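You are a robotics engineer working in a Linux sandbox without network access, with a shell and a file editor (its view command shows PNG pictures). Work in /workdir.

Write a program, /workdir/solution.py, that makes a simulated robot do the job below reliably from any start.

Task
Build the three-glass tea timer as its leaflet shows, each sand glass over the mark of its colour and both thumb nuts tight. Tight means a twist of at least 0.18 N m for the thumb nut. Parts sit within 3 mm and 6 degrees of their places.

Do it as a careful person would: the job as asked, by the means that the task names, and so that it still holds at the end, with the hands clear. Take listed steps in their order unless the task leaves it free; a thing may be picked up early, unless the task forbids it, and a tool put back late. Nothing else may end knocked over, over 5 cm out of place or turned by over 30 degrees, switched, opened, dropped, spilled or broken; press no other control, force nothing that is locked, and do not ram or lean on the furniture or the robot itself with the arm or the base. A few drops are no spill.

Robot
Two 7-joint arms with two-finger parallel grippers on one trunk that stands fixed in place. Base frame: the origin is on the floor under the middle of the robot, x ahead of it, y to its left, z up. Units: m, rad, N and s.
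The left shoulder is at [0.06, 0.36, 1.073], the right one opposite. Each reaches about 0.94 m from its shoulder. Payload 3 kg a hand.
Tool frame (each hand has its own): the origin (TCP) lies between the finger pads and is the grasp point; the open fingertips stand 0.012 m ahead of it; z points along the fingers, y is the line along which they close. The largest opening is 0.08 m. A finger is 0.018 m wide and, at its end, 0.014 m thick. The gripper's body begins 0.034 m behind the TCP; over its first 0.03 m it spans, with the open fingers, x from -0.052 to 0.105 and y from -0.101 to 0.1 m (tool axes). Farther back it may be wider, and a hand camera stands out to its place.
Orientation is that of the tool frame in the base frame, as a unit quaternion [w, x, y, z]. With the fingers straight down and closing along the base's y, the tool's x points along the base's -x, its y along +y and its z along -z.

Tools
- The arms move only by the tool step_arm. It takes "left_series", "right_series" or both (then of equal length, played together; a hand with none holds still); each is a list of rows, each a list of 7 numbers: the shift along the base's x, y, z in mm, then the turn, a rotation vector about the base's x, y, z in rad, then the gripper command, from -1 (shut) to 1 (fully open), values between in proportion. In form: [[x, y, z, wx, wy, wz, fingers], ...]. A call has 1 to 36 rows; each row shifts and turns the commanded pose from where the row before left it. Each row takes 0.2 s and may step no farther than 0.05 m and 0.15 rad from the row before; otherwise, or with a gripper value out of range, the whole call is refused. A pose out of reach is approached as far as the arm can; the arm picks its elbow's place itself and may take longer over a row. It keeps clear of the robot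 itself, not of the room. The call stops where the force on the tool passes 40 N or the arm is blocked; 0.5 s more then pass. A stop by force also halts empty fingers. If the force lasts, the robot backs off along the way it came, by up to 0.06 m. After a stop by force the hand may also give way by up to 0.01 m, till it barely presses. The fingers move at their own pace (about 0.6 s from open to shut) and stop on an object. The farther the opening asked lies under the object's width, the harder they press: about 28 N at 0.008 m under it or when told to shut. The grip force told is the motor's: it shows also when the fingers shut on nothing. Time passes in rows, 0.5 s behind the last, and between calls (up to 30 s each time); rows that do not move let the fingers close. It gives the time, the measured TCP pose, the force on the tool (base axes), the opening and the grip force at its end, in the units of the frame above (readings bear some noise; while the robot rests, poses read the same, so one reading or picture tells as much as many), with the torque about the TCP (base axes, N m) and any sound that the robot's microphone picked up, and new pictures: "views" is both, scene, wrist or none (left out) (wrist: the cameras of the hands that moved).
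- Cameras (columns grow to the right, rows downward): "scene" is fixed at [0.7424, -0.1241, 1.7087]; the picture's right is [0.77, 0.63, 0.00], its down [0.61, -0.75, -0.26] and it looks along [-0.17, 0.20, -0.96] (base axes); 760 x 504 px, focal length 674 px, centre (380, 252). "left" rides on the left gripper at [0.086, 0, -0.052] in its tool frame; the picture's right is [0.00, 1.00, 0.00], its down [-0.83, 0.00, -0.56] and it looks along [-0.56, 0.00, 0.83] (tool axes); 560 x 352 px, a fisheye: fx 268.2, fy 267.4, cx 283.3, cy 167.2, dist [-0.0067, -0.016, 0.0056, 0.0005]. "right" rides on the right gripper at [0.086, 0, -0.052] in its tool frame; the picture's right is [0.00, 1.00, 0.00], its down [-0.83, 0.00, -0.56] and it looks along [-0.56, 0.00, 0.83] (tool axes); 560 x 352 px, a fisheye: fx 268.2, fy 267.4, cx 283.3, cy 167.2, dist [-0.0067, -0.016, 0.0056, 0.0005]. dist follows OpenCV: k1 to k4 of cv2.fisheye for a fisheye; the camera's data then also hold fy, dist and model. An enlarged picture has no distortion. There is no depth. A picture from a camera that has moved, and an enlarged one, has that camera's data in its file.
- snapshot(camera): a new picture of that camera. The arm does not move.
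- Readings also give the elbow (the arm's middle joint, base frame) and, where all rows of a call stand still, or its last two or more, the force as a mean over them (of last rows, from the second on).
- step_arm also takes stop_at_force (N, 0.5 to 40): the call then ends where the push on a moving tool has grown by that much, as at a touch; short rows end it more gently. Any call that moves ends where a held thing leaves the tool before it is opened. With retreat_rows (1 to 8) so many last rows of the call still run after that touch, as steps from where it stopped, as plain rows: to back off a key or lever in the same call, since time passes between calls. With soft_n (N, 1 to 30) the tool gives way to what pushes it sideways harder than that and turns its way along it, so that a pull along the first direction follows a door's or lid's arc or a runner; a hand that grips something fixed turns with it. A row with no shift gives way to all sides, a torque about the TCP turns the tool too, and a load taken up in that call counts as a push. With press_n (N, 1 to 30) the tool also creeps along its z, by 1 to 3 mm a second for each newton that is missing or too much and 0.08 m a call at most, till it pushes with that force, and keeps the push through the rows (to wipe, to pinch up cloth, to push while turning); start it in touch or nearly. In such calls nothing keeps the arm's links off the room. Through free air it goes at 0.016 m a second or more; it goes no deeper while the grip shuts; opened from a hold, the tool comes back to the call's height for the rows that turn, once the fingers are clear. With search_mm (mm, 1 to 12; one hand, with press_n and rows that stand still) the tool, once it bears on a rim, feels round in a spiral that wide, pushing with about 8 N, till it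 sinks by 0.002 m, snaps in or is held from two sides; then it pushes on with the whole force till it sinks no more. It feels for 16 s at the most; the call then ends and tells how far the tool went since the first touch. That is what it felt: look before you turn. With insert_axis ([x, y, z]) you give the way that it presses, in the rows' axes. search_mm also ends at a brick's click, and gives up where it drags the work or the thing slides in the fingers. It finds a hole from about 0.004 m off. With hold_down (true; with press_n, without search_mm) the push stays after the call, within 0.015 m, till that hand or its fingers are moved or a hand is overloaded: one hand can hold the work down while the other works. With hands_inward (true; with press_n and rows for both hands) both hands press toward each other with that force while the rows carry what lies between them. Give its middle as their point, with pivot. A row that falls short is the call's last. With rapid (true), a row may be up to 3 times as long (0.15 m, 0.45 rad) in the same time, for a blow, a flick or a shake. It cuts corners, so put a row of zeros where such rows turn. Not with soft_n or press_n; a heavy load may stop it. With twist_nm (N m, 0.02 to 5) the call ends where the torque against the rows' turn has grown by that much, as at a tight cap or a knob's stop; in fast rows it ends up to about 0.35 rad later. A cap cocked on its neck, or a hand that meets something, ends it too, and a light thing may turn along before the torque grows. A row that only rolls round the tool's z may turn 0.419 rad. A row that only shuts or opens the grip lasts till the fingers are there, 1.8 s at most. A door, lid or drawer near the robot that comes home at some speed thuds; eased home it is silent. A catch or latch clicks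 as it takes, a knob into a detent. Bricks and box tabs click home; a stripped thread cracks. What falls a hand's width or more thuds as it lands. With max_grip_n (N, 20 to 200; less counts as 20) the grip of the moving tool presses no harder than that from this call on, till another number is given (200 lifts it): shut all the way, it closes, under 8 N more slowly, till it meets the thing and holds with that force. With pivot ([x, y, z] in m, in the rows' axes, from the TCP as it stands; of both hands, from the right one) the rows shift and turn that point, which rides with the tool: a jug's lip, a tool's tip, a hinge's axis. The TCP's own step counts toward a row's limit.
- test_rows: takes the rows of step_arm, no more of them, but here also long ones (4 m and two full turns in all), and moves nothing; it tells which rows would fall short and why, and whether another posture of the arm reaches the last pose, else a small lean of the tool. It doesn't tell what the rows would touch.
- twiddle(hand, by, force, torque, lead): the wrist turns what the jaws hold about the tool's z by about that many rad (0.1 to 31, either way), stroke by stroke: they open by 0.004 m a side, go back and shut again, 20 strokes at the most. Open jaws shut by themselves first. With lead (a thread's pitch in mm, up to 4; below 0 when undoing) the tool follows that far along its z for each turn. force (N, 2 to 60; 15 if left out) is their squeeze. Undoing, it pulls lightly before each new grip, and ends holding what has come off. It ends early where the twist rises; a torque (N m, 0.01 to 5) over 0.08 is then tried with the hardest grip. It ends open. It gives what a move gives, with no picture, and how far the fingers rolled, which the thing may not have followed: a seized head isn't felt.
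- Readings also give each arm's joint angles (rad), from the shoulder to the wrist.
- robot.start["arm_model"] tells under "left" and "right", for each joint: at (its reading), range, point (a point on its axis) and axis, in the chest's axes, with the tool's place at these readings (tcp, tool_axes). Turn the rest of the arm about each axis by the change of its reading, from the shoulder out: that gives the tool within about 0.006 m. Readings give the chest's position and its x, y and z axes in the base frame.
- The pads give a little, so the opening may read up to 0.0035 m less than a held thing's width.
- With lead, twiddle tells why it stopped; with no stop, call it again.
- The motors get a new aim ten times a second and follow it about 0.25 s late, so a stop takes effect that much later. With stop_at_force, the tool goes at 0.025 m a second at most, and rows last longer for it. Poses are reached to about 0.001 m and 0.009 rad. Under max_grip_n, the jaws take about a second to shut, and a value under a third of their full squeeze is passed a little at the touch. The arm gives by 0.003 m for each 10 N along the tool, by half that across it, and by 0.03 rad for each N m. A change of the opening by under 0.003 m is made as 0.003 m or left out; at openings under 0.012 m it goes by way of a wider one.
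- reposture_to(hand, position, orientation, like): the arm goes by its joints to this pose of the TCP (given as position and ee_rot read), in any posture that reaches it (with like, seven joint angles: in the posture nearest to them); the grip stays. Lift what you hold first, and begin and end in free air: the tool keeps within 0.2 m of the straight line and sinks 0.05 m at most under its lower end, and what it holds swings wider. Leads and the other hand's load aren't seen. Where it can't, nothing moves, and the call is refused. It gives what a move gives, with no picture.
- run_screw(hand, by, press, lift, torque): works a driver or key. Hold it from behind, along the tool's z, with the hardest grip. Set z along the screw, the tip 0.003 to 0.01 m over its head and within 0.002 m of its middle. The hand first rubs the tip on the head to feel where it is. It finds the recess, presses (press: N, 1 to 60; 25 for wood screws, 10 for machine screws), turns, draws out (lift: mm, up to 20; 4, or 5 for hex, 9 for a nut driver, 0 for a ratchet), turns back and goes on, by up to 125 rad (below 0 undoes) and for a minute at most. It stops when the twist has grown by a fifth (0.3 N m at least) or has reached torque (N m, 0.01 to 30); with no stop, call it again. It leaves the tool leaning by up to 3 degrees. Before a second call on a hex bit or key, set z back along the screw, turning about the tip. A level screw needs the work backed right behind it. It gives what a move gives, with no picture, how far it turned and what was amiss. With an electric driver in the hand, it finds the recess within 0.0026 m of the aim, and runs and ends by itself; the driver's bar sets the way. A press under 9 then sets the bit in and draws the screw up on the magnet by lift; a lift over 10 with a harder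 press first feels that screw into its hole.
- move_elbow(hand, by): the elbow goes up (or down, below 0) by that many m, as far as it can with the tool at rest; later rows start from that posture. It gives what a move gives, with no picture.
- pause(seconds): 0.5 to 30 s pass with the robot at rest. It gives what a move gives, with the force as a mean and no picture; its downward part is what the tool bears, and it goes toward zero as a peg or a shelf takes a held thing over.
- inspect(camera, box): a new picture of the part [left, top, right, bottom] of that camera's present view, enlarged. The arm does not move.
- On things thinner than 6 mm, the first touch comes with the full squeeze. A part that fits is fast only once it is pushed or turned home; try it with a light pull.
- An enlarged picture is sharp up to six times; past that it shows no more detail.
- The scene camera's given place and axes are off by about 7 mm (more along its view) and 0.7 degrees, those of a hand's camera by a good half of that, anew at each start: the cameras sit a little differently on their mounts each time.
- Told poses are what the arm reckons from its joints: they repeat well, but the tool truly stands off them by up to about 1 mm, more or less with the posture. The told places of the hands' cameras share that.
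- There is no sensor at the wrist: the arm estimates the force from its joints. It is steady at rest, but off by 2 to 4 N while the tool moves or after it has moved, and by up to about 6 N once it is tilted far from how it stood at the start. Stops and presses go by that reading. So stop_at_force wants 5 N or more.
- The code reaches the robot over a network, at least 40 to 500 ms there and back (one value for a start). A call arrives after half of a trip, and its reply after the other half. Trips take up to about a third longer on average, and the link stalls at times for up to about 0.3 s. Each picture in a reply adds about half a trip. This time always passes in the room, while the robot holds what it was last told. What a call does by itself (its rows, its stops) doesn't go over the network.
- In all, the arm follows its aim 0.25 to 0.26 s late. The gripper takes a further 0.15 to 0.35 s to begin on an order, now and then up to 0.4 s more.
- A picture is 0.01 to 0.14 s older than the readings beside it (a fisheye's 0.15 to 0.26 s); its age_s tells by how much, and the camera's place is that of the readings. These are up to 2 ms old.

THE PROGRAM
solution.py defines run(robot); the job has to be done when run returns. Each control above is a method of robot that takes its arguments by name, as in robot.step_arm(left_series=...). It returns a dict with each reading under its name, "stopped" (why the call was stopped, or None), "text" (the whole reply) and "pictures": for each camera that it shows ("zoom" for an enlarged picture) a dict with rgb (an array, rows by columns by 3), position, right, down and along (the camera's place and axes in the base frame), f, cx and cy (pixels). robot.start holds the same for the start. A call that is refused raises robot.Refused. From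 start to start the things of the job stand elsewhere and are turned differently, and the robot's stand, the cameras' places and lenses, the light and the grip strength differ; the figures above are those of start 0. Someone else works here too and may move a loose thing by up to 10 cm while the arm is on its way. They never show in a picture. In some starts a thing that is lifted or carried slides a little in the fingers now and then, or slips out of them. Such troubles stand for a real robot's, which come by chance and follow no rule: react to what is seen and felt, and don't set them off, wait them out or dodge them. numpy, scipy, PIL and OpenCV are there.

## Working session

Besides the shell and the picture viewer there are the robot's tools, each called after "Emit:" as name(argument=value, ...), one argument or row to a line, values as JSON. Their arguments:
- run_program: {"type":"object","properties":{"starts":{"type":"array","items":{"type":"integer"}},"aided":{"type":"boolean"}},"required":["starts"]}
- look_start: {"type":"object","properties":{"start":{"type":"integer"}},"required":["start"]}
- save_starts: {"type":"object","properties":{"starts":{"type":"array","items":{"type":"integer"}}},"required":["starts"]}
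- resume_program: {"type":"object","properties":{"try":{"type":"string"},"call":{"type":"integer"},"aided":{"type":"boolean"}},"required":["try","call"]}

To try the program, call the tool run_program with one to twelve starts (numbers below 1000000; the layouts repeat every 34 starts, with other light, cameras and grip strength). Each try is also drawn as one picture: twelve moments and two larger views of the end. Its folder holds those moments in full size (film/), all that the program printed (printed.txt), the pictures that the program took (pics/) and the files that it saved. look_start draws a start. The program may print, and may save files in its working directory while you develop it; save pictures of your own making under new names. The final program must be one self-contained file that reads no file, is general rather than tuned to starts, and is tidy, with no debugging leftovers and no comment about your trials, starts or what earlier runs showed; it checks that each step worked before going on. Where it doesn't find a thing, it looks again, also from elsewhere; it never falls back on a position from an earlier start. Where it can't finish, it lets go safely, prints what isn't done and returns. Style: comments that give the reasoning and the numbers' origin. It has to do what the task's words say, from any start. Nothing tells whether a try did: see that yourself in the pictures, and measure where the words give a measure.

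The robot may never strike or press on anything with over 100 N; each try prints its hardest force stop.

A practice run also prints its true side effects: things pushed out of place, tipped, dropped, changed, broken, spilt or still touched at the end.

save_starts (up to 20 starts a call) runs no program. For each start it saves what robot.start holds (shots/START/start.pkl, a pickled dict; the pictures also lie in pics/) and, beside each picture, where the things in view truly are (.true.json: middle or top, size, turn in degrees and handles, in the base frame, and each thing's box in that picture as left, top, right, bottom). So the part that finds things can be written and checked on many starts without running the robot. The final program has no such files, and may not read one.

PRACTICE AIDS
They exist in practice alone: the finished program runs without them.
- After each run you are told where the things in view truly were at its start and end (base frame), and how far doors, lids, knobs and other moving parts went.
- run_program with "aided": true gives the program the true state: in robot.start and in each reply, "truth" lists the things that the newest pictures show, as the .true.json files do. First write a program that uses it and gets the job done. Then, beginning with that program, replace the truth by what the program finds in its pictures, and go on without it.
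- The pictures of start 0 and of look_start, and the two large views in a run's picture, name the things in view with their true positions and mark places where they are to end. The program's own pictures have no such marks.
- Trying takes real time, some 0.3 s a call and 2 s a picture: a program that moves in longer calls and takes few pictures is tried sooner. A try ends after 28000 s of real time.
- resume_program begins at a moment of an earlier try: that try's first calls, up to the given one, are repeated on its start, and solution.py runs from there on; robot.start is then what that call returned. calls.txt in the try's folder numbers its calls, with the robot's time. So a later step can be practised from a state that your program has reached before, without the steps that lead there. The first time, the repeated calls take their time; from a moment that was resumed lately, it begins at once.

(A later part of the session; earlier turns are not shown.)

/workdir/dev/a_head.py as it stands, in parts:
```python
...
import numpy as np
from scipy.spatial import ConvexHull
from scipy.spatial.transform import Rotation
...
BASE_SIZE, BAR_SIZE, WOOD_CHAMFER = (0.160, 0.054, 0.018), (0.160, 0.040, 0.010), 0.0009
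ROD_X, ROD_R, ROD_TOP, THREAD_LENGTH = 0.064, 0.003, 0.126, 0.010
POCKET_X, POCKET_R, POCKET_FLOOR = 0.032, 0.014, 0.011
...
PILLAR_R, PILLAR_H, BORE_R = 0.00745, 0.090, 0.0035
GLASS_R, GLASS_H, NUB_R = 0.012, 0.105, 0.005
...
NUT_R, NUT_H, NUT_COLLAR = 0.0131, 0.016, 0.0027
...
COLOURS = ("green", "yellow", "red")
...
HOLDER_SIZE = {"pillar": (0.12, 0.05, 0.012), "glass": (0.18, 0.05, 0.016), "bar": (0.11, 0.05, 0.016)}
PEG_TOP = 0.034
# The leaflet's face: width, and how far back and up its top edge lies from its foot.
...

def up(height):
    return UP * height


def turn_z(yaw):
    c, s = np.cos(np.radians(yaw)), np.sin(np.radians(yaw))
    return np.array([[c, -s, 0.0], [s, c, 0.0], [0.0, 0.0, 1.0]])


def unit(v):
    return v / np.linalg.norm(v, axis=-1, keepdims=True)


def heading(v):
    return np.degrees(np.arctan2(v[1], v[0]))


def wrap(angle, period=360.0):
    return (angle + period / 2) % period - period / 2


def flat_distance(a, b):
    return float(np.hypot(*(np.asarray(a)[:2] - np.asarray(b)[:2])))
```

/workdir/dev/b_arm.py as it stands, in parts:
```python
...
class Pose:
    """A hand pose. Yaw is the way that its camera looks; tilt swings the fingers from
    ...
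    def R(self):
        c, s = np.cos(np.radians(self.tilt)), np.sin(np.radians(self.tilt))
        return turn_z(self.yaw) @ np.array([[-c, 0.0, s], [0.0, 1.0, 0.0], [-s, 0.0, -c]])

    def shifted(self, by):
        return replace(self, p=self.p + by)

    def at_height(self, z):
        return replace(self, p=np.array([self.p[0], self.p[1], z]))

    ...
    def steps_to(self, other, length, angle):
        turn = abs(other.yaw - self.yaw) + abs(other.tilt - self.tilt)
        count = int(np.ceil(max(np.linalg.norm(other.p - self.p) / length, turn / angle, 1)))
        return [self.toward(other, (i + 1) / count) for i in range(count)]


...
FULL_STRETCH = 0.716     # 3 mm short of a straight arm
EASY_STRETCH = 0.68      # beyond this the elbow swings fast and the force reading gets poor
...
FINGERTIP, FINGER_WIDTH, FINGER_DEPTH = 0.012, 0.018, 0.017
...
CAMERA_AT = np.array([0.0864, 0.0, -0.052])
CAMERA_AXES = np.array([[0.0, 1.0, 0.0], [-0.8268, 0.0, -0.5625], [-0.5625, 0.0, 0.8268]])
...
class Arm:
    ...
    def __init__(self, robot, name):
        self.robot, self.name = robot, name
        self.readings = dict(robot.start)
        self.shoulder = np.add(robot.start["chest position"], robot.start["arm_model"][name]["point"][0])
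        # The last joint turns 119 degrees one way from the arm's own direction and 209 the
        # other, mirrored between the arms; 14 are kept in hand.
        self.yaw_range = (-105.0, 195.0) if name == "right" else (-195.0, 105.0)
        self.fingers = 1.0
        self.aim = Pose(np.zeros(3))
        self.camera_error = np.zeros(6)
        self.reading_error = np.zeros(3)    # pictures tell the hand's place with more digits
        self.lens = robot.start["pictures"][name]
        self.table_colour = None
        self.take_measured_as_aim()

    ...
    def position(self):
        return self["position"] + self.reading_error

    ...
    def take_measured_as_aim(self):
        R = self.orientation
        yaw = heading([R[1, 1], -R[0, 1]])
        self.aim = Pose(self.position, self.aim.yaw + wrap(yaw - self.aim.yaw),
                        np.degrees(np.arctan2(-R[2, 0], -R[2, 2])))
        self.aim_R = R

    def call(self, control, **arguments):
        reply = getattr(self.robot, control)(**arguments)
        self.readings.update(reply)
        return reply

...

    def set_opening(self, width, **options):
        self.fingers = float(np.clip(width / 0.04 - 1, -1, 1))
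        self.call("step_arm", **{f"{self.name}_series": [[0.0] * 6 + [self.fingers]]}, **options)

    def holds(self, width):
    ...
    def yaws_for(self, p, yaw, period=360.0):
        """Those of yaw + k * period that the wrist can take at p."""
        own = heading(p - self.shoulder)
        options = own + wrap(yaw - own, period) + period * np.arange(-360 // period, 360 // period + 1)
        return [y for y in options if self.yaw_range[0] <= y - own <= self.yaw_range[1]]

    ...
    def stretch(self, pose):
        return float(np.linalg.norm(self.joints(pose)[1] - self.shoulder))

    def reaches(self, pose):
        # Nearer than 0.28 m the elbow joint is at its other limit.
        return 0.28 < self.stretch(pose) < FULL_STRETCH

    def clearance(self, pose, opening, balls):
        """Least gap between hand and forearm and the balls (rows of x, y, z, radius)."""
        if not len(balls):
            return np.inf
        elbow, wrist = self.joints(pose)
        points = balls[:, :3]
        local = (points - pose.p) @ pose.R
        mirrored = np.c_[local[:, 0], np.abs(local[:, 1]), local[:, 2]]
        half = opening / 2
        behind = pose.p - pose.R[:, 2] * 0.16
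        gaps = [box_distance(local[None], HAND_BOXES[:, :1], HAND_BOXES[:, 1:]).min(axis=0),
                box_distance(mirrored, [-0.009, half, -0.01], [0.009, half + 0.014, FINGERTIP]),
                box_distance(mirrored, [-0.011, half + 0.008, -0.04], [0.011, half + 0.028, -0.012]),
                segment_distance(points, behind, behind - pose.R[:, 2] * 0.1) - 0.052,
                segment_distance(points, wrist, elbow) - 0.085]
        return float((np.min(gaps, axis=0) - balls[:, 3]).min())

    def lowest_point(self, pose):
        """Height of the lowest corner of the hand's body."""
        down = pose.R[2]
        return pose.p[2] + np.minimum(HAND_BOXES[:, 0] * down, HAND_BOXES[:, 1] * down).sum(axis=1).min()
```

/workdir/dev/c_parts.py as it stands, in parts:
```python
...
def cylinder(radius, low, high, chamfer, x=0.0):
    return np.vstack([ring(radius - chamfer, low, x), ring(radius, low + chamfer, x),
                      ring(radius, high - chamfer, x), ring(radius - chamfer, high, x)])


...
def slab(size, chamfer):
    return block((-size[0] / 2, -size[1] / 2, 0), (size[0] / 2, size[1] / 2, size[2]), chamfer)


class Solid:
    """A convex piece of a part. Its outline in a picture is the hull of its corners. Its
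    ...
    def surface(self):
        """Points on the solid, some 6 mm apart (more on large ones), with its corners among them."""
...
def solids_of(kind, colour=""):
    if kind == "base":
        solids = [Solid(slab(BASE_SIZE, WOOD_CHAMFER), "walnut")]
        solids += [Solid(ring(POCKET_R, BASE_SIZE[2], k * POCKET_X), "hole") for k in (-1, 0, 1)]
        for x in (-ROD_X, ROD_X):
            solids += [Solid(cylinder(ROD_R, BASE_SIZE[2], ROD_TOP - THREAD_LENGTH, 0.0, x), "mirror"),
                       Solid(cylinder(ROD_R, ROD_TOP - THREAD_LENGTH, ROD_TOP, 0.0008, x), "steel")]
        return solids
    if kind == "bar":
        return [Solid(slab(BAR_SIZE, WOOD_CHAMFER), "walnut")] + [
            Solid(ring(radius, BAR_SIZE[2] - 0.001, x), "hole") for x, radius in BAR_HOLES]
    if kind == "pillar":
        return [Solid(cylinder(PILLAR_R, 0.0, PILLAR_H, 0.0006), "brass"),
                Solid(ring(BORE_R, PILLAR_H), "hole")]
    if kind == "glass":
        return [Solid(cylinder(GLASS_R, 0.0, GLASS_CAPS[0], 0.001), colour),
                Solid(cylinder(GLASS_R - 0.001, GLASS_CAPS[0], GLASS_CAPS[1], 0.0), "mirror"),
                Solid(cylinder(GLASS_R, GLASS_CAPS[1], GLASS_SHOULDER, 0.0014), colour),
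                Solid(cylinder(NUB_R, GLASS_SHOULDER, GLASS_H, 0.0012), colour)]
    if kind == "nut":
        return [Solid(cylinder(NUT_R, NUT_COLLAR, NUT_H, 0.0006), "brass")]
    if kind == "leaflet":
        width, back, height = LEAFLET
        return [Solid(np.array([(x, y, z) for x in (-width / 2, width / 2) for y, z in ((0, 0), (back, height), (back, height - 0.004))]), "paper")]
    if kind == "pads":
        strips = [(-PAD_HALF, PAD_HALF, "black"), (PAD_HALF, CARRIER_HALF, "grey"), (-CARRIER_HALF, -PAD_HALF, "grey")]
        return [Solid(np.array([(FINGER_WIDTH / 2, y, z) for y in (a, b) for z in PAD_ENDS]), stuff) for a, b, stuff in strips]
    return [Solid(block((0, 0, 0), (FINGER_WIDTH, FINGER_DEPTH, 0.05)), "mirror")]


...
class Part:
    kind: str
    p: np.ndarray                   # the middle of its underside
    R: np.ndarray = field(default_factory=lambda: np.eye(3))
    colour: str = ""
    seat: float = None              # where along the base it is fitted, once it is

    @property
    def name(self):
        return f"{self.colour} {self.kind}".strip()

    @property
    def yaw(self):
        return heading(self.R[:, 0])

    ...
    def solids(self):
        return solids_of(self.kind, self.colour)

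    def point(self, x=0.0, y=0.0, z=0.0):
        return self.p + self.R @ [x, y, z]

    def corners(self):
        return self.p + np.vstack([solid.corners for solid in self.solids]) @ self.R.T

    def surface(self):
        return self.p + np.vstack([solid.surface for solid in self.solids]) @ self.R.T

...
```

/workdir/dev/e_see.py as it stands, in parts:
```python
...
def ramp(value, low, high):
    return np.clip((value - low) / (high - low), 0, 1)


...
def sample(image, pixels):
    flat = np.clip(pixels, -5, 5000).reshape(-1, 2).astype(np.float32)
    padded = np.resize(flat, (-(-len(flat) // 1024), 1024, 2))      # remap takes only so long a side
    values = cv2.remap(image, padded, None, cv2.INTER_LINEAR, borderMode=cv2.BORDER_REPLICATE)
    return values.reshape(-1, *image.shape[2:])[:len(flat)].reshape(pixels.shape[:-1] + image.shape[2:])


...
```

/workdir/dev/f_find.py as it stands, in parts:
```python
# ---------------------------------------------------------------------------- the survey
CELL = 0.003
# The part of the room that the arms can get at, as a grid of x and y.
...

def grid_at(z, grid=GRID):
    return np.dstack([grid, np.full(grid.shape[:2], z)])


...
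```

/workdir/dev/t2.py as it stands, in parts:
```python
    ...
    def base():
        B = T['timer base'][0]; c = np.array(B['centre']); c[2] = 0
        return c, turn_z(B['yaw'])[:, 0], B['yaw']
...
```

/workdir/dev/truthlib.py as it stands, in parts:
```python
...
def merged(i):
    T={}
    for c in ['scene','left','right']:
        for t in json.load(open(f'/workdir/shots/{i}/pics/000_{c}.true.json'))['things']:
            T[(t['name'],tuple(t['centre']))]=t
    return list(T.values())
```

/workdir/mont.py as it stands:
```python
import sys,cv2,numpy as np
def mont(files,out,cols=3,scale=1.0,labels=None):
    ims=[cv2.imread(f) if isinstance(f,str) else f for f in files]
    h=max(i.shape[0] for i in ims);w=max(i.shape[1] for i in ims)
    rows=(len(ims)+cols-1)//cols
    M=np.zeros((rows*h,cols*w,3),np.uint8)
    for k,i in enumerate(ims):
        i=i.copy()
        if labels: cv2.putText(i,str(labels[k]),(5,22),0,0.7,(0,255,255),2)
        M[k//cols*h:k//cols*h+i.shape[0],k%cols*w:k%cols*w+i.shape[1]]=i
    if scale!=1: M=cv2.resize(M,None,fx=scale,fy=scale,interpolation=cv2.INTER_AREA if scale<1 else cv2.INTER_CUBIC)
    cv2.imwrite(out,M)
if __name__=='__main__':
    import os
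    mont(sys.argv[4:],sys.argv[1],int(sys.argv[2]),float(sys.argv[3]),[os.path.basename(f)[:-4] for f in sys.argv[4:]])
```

View /workdir/start0/pics/000_scene.png

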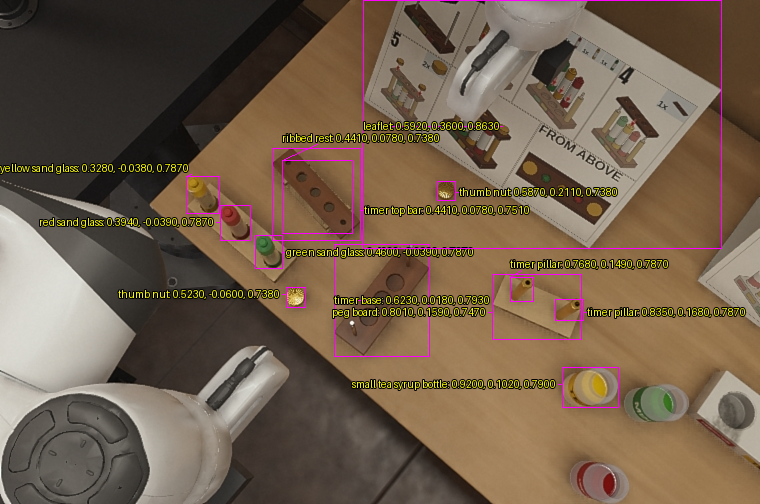

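```bash
cd /workdir && python3 - <<'EOF'
import re
def sub(f,a,b,n=1):
    s=open(f).read(); assert a in s,(f,a); open(f,'w').write(s.replace(a,b,n))
sub('dev/a_head.py','from scipy.spatial import ConvexHull','from scipy.spatial import ConvexHull, cKDTree')
sub('dev/a_head.py','PEG_TOP = 0.034','PEG_X, PEG_TOP = 0.035, 0.034')
sub('dev/a_head.py','''def up(height):''','''class Lost(Exception):
    """Something is not where it should be, so the table has to be looked over again."""


def up(height):''')
sub('dev/c_parts.py','''    seat: float = None              # where along the base it is fitted, once it is
''','')
sub('dev/c_parts.py','''    if kind == "pads":''','''    if kind.endswith("holder"):
        pegs = [Solid(cylinder(ROD_R, 0.0, PEG_TOP, 0.0, x), "mirror") for x in (-PEG_X, PEG_X) if kind == "pillar holder"]
        return [Solid(slab(HOLDER_SIZE[kind.split()[0]], 0.0), "mirror"), *pegs]
    if kind == "pads":''')
sub('dev/c_parts.py','''    def corners(self):''','''    def seen_from(self, p, R):
        """The part in the axes of a frame."""
        return replace(self, p=(self.p - p) @ R, R=R.T @ self.R)

    def carried_by(self, p, R):
        """A part that is given in the axes of a frame, in the room's."""
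        return replace(self, p=p + R @ self.p, R=R @ self.R)

    def corners(self):''')
sub('dev/b_arm.py','''        self.fingers = 1.0
''','''        self.fingers = 1.0
        self.load = None                    # the part that it holds, in tool axes
''')
sub('dev/b_arm.py','''    def set_opening(self, width, **options):
        self.fingers = float(np.clip(width / 0.04 - 1, -1, 1))
        self.call("step_arm", **{f"{self.name}_series": [[0.0] * 6 + [self.fingers]]}, **options)
''','''    def settle(self, pose, point=np.zeros(3)):
        """Bring a point of the tool to its place in the pose: friction in the joints leaves
        a plain move up to 1 mm off."""
        self.take_measured_as_aim()
        self.move(pose, step=0.01)
        for _ in range(3):
            miss = pose.p + pose.R @ point - self.position - self.orientation @ point
            if not 0.0003 < np.linalg.norm(miss) < 0.003:
                break
            self.move(self.aim.shifted(miss))

    def lower(self, depth, step=0.005):
        """Go down by so much, or to a touch. Gives how much is missing. The force reading jumps
        now and then, so a touch counts only once it comes twice at the same height."""
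        goal, floor, touch = self.aim.shifted(up(-depth)), self.position[2] - depth, np.inf
        while self.move(goal, step=step, stop_at_force=6):
            if touch - self.position[2] < 0.0015:
                return max(self.position[2] - floor, 0.0)
            touch = self.position[2]
            self.move(self.aim.shifted(up(0.003)))
        return 0.0

    def ask_opening(self, width):
        """The fingers go there during the next move."""
        self.fingers = float(np.clip(width / 0.04 - 1, -1, 1))

    def set_opening(self, width):
        self.ask_opening(width)
        self.call("step_arm", **{f"{self.name}_series": [[0.0] * 6 + [self.fingers]]})
''')
sub('dev/b_arm.py','''    def clearance(self, pose, opening, balls):
        """Least gap between hand and forearm and the balls (rows of x, y, z, radius)."""
        if not len(balls):''','''    def within_reach(self, pose):
        """The pose, drawn toward the shoulder as far as it has to be."""
        inward = unit((self.shoulder - pose.p) * [1, 1, 0])
        while self.stretch(pose) > FULL_STRETCH:
            pose = pose.shifted(0.003 * inward)
        return pose

    def clearance(self, pose, opening, balls):
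        """Least gap between hand and forearm and the balls (rows of x, y, z, radius)."""
        height, away = balls[:, 2] - pose.p[2], np.hypot(*(balls[:, :2] - pose.p[:2]).T)
        balls = balls[height > np.where(away < 0.17, -0.08, 0.2 * away - 0.02)]     # the others are out of the question
        if not len(balls):''')
EOF
cat > dev/d_bench.py <<'EOF'


# ---------------------------------------------------------------------------- the bench
@dataclass(frozen=True)
class Handling:
    """How one kind of part is held and fitted."""
    width: float        # between the pads
    opening: float      # 8 to 12 mm a side to spare, yet slim enough to pass its neighbours
    tip: float          # how far above its underside the fingertips come
    look: float         # from how far above the grasp it is measured; it is lifted as far
    entry: float = 0.0  # how far above the base's underside it first meets its seat,
    rest: float = 0.0   # and where it ends


BAR_TOP = BASE_SIZE[2] + PILLAR_H + BAR_SIZE[2]
HANDLING = {
    "base": Handling(2 * ROD_R, 0.030, 0.110, 0.05),        # by a rod, just above a fitted pillar
    "pillar": Handling(2 * PILLAR_R, 0.035, 0.070, 0.05, ROD_TOP, BASE_SIZE[2]),
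    "glass": Handling(2 * GLASS_R, 0.040, 0.079, 0.05, BASE_SIZE[2], POCKET_FLOOR),      # by its upper cap
    "bar": Handling(BAR_SIZE[1], 0.058, -0.005, 0.09, ROD_TOP, BAR_TOP - BAR_SIZE[2]),
    "nut": Handling(2 * NUT_R, 0.042, 0.0035, 0.05, ROD_TOP, BAR_TOP)}
HOVER = ROD_TOP + 0.015     # a held part's underside waits here; a slide in the fingers is less than that
CELL = 0.003
# The part of the room that the arms can get at, as a grid of x and y.
GRID = np.stack(np.meshgrid(0.2 + CELL * np.arange(300), -0.6 + CELL * np.arange(400), indexing="ij"), axis=-1)


@dataclass(frozen=True)
class Seat:
    """A part's place in the timer: x counts along the base, from its middle."""
    kind: str
    x: float
    colour: str = ""

    @property
    def name(self):
        return f"{self.colour} {self.kind}".strip()


def as_balls(points, radius=0.0):
    return np.c_[points, np.full(len(points), radius)]


@dataclass(frozen=True, eq=False)
class Bench:
    """What is known to be on the table."""
    table: float                # its height
    on_table: np.ndarray        # its cells of the grid
    base: Part
    marks: tuple = ()           # their colours along the base, once read
    filled: tuple = ()          # seats
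    loose: tuple = ()
    fixtures: tuple = ()        # holders and leaflets
    clutter: np.ndarray = field(default_factory=lambda: np.zeros((0, 3)))       # points on all else

    def empty_seats(self):
        """In the leaflet's order."""
        glasses = [Seat("glass", k * POCKET_X, colour) for k, colour in zip((-1, 0, 1), self.marks or COLOURS)]
        seats = [Seat("pillar", -ROD_X), Seat("pillar", ROD_X), *glasses, Seat("bar", 0.0), Seat("nut", -ROD_X), Seat("nut", ROD_X)]
        return [seat for seat in seats if seat not in self.filled]

    def next_seats(self):
        empty = self.empty_seats()
        return [seat for seat in empty if seat.name == empty[0].name]

    def on(self, seat, height=None):
        """The part as it sits in the seat, or at that height over it."""
        height = HANDLING[seat.kind].rest if height is None else height
        return Part(seat.kind, self.base.point(seat.x, 0, height), self.base.R, seat.colour)

    @functools.cached_property
    def timer(self):
        return [self.base] + [self.on(seat) for seat in self.filled] if self.base else []

    @property
    def things(self):
        return [*self.timer, *self.loose, *self.fixtures]

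    def without(self, part):
        if part.kind == "base":
            return replace(self, base=None)
        return replace(self, loose=tuple(other for other in self.loose if other is not part))

    def plus(self, part, seat=None):
        if part.kind == "base":
            return replace(self, base=part)
        return replace(self, filled=(*self.filled, seat)) if seat else replace(self, loose=(*self.loose, part))

    @functools.cached_property
    def balls(self):
        """All that a hand could touch. The leaflet's place and the clutter's are known less well."""
        return np.vstack([as_balls(self.clutter, 0.008),
                          *(as_balls(part.surface(), 0.008 if part.kind == "leaflet" else 0.0) for part in self.things)])

    @functools.cached_property
    def room(self):
        """For each cell of the grid, how far off the nearest thing or the table's rim is."""
        free = self.on_table.copy()
        cells = np.clip(((self.balls[:, :2] - GRID[0, 0]) / CELL).round().astype(int), 0, np.subtract(free.shape, 1))
        free[cells[:, 0], cells[:, 1]] = 0
        return CELL * cv2.distanceTransform(free, cv2.DIST_L2, 5)

    def room_at(self, points):
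        return sample(self.room, (points[..., 1::-1] - GRID[0, 0, ::-1]) / CELL)
EOF
python3 - <<'EOF'
f='/workdir/dev/f_find.py'; s=open(f).read()
a=s.index('CELL = 0.003'); b=s.index('def grid_at')
open(f,'w').write(s[:a]+s[b:])
EOF
cat > dev/g_plan.py <<'EOF'


# ---------------------------------------------------------------------------- planning
# Costs count risk: next to nothing for a roomy, upright grasp, about 2 at the limit of reach or room.
TILTS = (0, -12, 12, -20, 20, -28, 28, -35, 35, -42, -50)
SET_DOWN_COST = {"nut": 1.5, "bar": 2.5, "glass": 4.0, "pillar": 5.0, "base": 2.5}      # slim things may topple
HOPELESS = 1000.0
STROKE = 270.0      # of the wrist's 300 degrees


def grasps(arm, part, tilt, side, table):
    """The hand poses of that tilt which hold the part. Round parts are taken from any side, the bar
    across, and the base by the rod on that side of the hand, with a pad taking its weight's leverage."""
    tip = max(HANDLING[part.kind].tip, table + 0.002 - part.p[2])
    height = tip + FINGERTIP * np.cos(np.radians(tilt)) + FINGER_WIDTH / 2 * abs(np.sin(np.radians(tilt)))
    offset, period = {"bar": (0, 180), "base": (90, 180)}.get(part.kind, (0, 15))
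    return [Pose(part.p + up(height) + side * ROD_X * turn_z(yaw)[:, 1], yaw, tilt)
            for yaw in arm.yaws_for(part.p, part.yaw + offset, period)]


def stroke_start(arm, p):
    """The yaw from which the wrist has a whole stroke before it, clockwise."""
    return heading(p - arm.shoulder) + np.mean(arm.yaw_range) + STROKE / 2


@dataclass(frozen=True)
class Move:
    """One part carried by one hand, to a seat or to a free place on the table."""
    cost: float = HOPELESS
    arm: Arm = None
    side: int = 0
    part: Part = None
    pick: Pose = None
    target: Part = None
    place: Pose = None
    seat: Seat = None

    def done_on(self, bench):
        return bench.without(self.part).plus(self.target, self.seat)


def cost_of(moves):
    return sum(move.cost for move in moves)


class Planner:
    def __init__(self, arms):
        self.arms = arms
        self.active = None      # the arm that is over the table
        self.snags = []         # arms and poses that didn't work out

    def pose_cost(self, bench, arm, pose, opening, rise, enough=HOPELESS):
        """The cost of working at the pose and going straight up from it."""
        if not (arm.reaches(pose) and arm.reaches(pose.shifted(up(rise)))):
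            return HOPELESS
        cost = 2 * ramp(max(arm.stretch(pose), arm.stretch(pose.shifted(up(rise)))), EASY_STRETCH, FULL_STRETCH) ** 2
        cost += abs(pose.yaw - heading(pose.p - arm.shoulder)) / 1500
        cost += 3 * sum(other is arm and flat_distance(snag.p, pose.p) < 0.02 and abs(wrap(snag.yaw - pose.yaw, 180)) < 35
                        for other, snag in self.snags)
        if cost >= enough:
            return HOPELESS
        gap = min(arm.clearance(pose, opening, bench.balls), arm.lowest_point(pose) - bench.table + 0.005)
        return cost + 2.5 * ramp(-gap, -0.025, -0.005) ** 2 if gap > 0.005 else HOPELESS

    def best_grasp(self, bench, arm, part, tilt, side, rise):
        """The cheapest pose that holds the part; the bench is without it."""
        best, opening = (HOPELESS, None), HANDLING[part.kind].opening
        own = heading(part.p - arm.shoulder)
        bench = replace(bench, fixtures=tuple(f for f in bench.fixtures if f.kind != "bar holder")) if part.kind == "bar" else bench
        for pose in sorted(grasps(arm, part, tilt, side, bench.table), key=lambda pose: abs(pose.yaw - own)):
            cost = self.pose_cost(bench, arm, pose, opening, rise, best[0])
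            if cost < best[0] and arm.clearance(pose, opening, as_balls(part.surface())) > 0.004:
                best = cost, pose
        return best

    def screwing(self, bench, arm, nut):
        """Cost and first pose of whole strokes on the nut; the arm has to press too, so not at full stretch."""
        poses = grasps(arm, nut, 0, 0, bench.table)
        if arm.stretch(poses[0]) > 0.70:
            return HOPELESS, None
        others = bench.without(bench.base)
        cost = max(self.pose_cost(others, arm, pose, HANDLING["nut"].opening, 0.03) for pose in poses[::2])
        return cost, replace(poses[0], yaw=stroke_start(arm, nut.p))

    def carry(self, bench, part, target, seat=None):
        """The cheapest way to take the part to the target. It stays upright, so the tilt stays too."""
        best, rest, look = Move(), bench.without(part), HANDLING[part.kind].look
        holder = next((arm for arm in self.arms if arm.load and part not in bench.things), None)
        ways = [(holder.aim.tilt, holder, 0)] if holder else itertools.product(TILTS, self.arms, (-1, 1) if part.kind == "base" else (0,))
        for tilt, arm, side in ways:
            # Leaning forward brings the camera down toward the table; leaning back lifts it.
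            cost = (tilt != 0) * 0.3 + abs(tilt) / 50 + max(tilt - 20, 0) / 15 + 0.2 * (arm is not self.active)
            if cost >= best.cost or (seat and seat.kind == "nut" and abs(tilt) > 3):
                continue
            pick_cost, pick = (0.0, None) if holder else self.best_grasp(rest, arm, part, tilt, side, look)
            if cost + pick_cost >= best.cost:
                continue
            if seat and seat.kind == "nut":
                place_cost, place = self.screwing(rest, arm, target)
            else:
                place_cost, place = self.best_grasp(rest, arm, target, tilt, side, bench.table + HOVER - target.p[2] if seat else look)
            if cost + pick_cost + place_cost < best.cost:
                best = Move(cost + pick_cost + place_cost, arm, side, part, pick, target, place, seat)
        return best

    def places(self, bench, part, count):
        """Free places for the part on the table: roomy, within easy reach of both arms, not far off."""
        rest, long, grid = bench.without(part), part.kind in ("base", "bar"), grid_at(bench.table, GRID[::4, ::4])
        half_width, options = np.abs(part.solids[0].corners[:, 1]).max(), []
        for yaw in range(0, 180, 30) if long else (0,):
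            points = grid[:, :, None] + np.outer((-ROD_X, 0, ROD_X) if long else (0,), turn_z(yaw)[:, 0])
            gap = rest.room_at(points).min(axis=2) - half_width
            far = np.max([np.linalg.norm((points - arm.shoulder)[..., :2], axis=3) for arm in self.arms], axis=(0, 3))
            score = np.minimum(gap, 0.06) - 0.4 * np.maximum(far - 0.74, 0) - 0.03 * np.linalg.norm((grid - part.p)[..., :2], axis=2)
            options += [(score[cell], yaw, grid[cell]) for cell in zip(*np.nonzero(gap > 0.015))]
        chosen = []
        for _, yaw, p in sorted(options, key=lambda option: -option[0]):
            if len(chosen) < count and all(flat_distance(p, other.p) + 0.001 * abs(wrap(yaw - other.yaw, 180)) > 0.05 for other in chosen):
                chosen.append(Part(part.kind, p, turn_z(yaw), part.colour))
        return chosen

    def route(self, bench, part, seat):
        """The moves that get the part into the seat: one, or two with a fresh grasp between them."""
        best, extra = [self.carry(bench, part, bench.on(seat), seat)], SET_DOWN_COST[part.kind]
        for place in self.places(bench, part, 3) if cost_of(best) > extra + 1 else ():
            first = self.carry(bench, part, place)
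            if first.cost + extra < cost_of(best):
                moves = [replace(first, cost=first.cost + extra), self.carry(first.done_on(bench), place, bench.on(seat), seat)]
                best = min(best, moves, key=cost_of)
        return best

    def step(self, bench, held=None):
        """The cheapest moves that fill the next seats, starting with the held part if there is one."""
        seats, best = bench.next_seats(), [Move(3 * HOPELESS)]
        for part, seat in itertools.product([held] if held else bench.loose, seats):
            if part.name == seat.name:
                moves = self.route(bench, part, seat)
                if len(seats) > 1 and cost_of(moves) < min(cost_of(best), HOPELESS):
                    moves += self.step(bench.without(part).plus(part, seat))
                best = min(best, moves, key=lambda moves: cost_of(moves) + HOPELESS * (moves[0].arm is None))
        return best

    def job_cost(self, bench, enough=HOPELESS):
        cost = 0.0
        while bench.empty_seats() and cost < enough:
            moves = self.step(bench)
            cost += cost_of(moves)
            for move in moves if cost < enough else ():
                bench = move.done_on(bench)
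        return cost

    def base_move(self, bench):
        """The move of the base that makes the rest of the job easiest, or None if it best stays."""
        best, least = None, self.job_cost(bench) - SET_DOWN_COST["base"]
        for place in self.places(bench, bench.base, 10):
            if least < 3:       # hardly any job costs less
                break
            move = self.carry(bench, bench.base, place)
            cost = move.cost + self.job_cost(move.done_on(bench), least - move.cost) if move.cost < least else HOPELESS
            if cost < min(least, HOPELESS / 2):
                best, least = move, cost
        return best

    def side_view(self, bench, side):
        """The arm and pose that look most squarely at one long side of the base, or None."""
        normal, face = side * bench.base.R[:, 1], bench.base.point(0, side * BASE_SIZE[1] / 2, BASE_SIZE[2] / 2)
        best, least = None, HOPELESS
        for arm, back, height, tilt in itertools.product(self.arms, (0.1, 0.06, 0.02), (0.16, 0.2, 0.25), (0, -30)):
            for yaw in arm.yaws_for(face, heading(-normal), 45):
                pose = Pose(face + back * normal + up(height), yaw, tilt)
                ray = unit(face - pose.p - pose.R @ CAMERA_AT)
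                ahead = CAMERA_AXES @ (ray @ pose.R)
                if ahead[2] > 0.85 and -0.45 < ahead[1] < 0.2:      # in the picture, and short of the fingers
                    cost = 4 * (1 + ray @ normal) + abs(tilt) / 100 + 0.5 * (arm is not self.active)
                    cost += self.pose_cost(bench, arm, pose, 0.04, 0.0, least - cost)
                    if cost < least:
                        best, least = (arm, pose), cost
        return best

    def way(self, bench, arm, goal):
        """Up, across and down, no higher than it takes for hand and load to clear everything by 2 cm."""
        things = cKDTree(bench.balls[:, :3])
        opening = max(arm["width"], 0.04 * (arm.fingers + 1))

        def clear(pose):
            load = pose.p + arm.load.surface()[::3] @ pose.R.T if arm.load else pose.p[None]
            return (arm.clearance(pose, opening, bench.balls) > 0.02 and things.query(load)[0].min() > 0.02
                    and load[:, 2].min() > bench.table + 0.02)

        for z in goal.p[2] + np.arange(0, 0.4, 0.015):
            start = arm.aim.at_height(max(z, arm.aim.p[2]))
            across = [arm.within_reach(pose) for pose in (start, *start.steps_to(goal.at_height(z), 0.03, 7.5))]
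            if all(clear(pose) for pose in across):
                break
        return [*across, goal]
EOF
cat > tmp/p1.py <<'EOF'
exec(open('/workdir/dev/off.py').read())
sys.path.insert(0,'/workdir/dev'); from truthlib import merged
import time
class R0:
    def __init__(s,i): s.start=pickle.load(open(f'/workdir/shots/{i}/start.pkl','rb'))
names=set()
for i in range(34):
    for t in merged(i): names.add((t['name'],tuple(t['size'])))
for n in sorted(names): print(n)
for i in (0,12,26,28): print(i,[(t['name'],t['centre'],t['yaw']) for t in merged(i) if t['name'] in ('leaflet','peg board','ribbed rest','sand glass rack','timer top bar')])
EOF
python3 tmp/p1.py
```

```text
('green sand glass', (0.024, 0.024, 0.105))
('leaflet', (0.42, 0.193, 0.265))
('peg board', (0.12, 0.05, 0.034))
('red sand glass', (0.024, 0.024, 0.105))
('ribbed rest', (0.11, 0.05, 0.016))
('sand glass rack', (0.18, 0.05, 0.016))
('small hibiscus syrup bottle', (0.047, 0.047, 0.12))
('small mint syrup bottle', (0.047, 0.047, 0.12))
('small tea syrup bottle', (0.047, 0.047, 0.12))
('thumb nut', (0.027, 0.027, 0.016))
('timer base', (0.16, 0.054, 0.126))
('timer pillar', (0.015, 0.014, 0.09))
('timer top bar', (0.16, 0.04, 0.01))
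('yellow sand glass', (0.024, 0.024, 0.105))
0 [('timer top bar', [0.441, 0.078, 0.751], -8.0), ('leaflet', [0.592, 0.36, 0.863], 5.0), ('peg board', [0.801, 0.159, 0.747], 16.0), ('ribbed rest', [0.441, 0.078, 0.738], -8.0)]
12 [('timer top bar', [0.735, 0.267, 0.751], -98.0), ('sand glass rack', [0.618, 0.288, 0.738], -82.0), ('ribbed rest', [0.735, 0.267, 0.738], -98.0), ('peg board', [0.665, -0.06, 0.747], -109.0)]
26 [('timer top bar', [0.703, 0.339, 0.751], -94.0), ('peg board', [0.66, -0.092, 0.747], -108.0), ('sand glass rack', [0.624, 0.34, 0.738], -95.0), ('leaflet', [0.919, 0.1, 0.863], -74.0), ('ribbed rest', [0.703, 0.339, 0.738], -94.0)]
28 [('timer top bar', [0.751, 0.355, 0.751], -89.0), ('peg board', [0.68, -0.088, 0.747], -126.0), ('sand glass rack', [0.625, 0.272, 0.738], -86.0), ('ribbed rest', [0.751, 0.355, 0.738], -89.0)]
```

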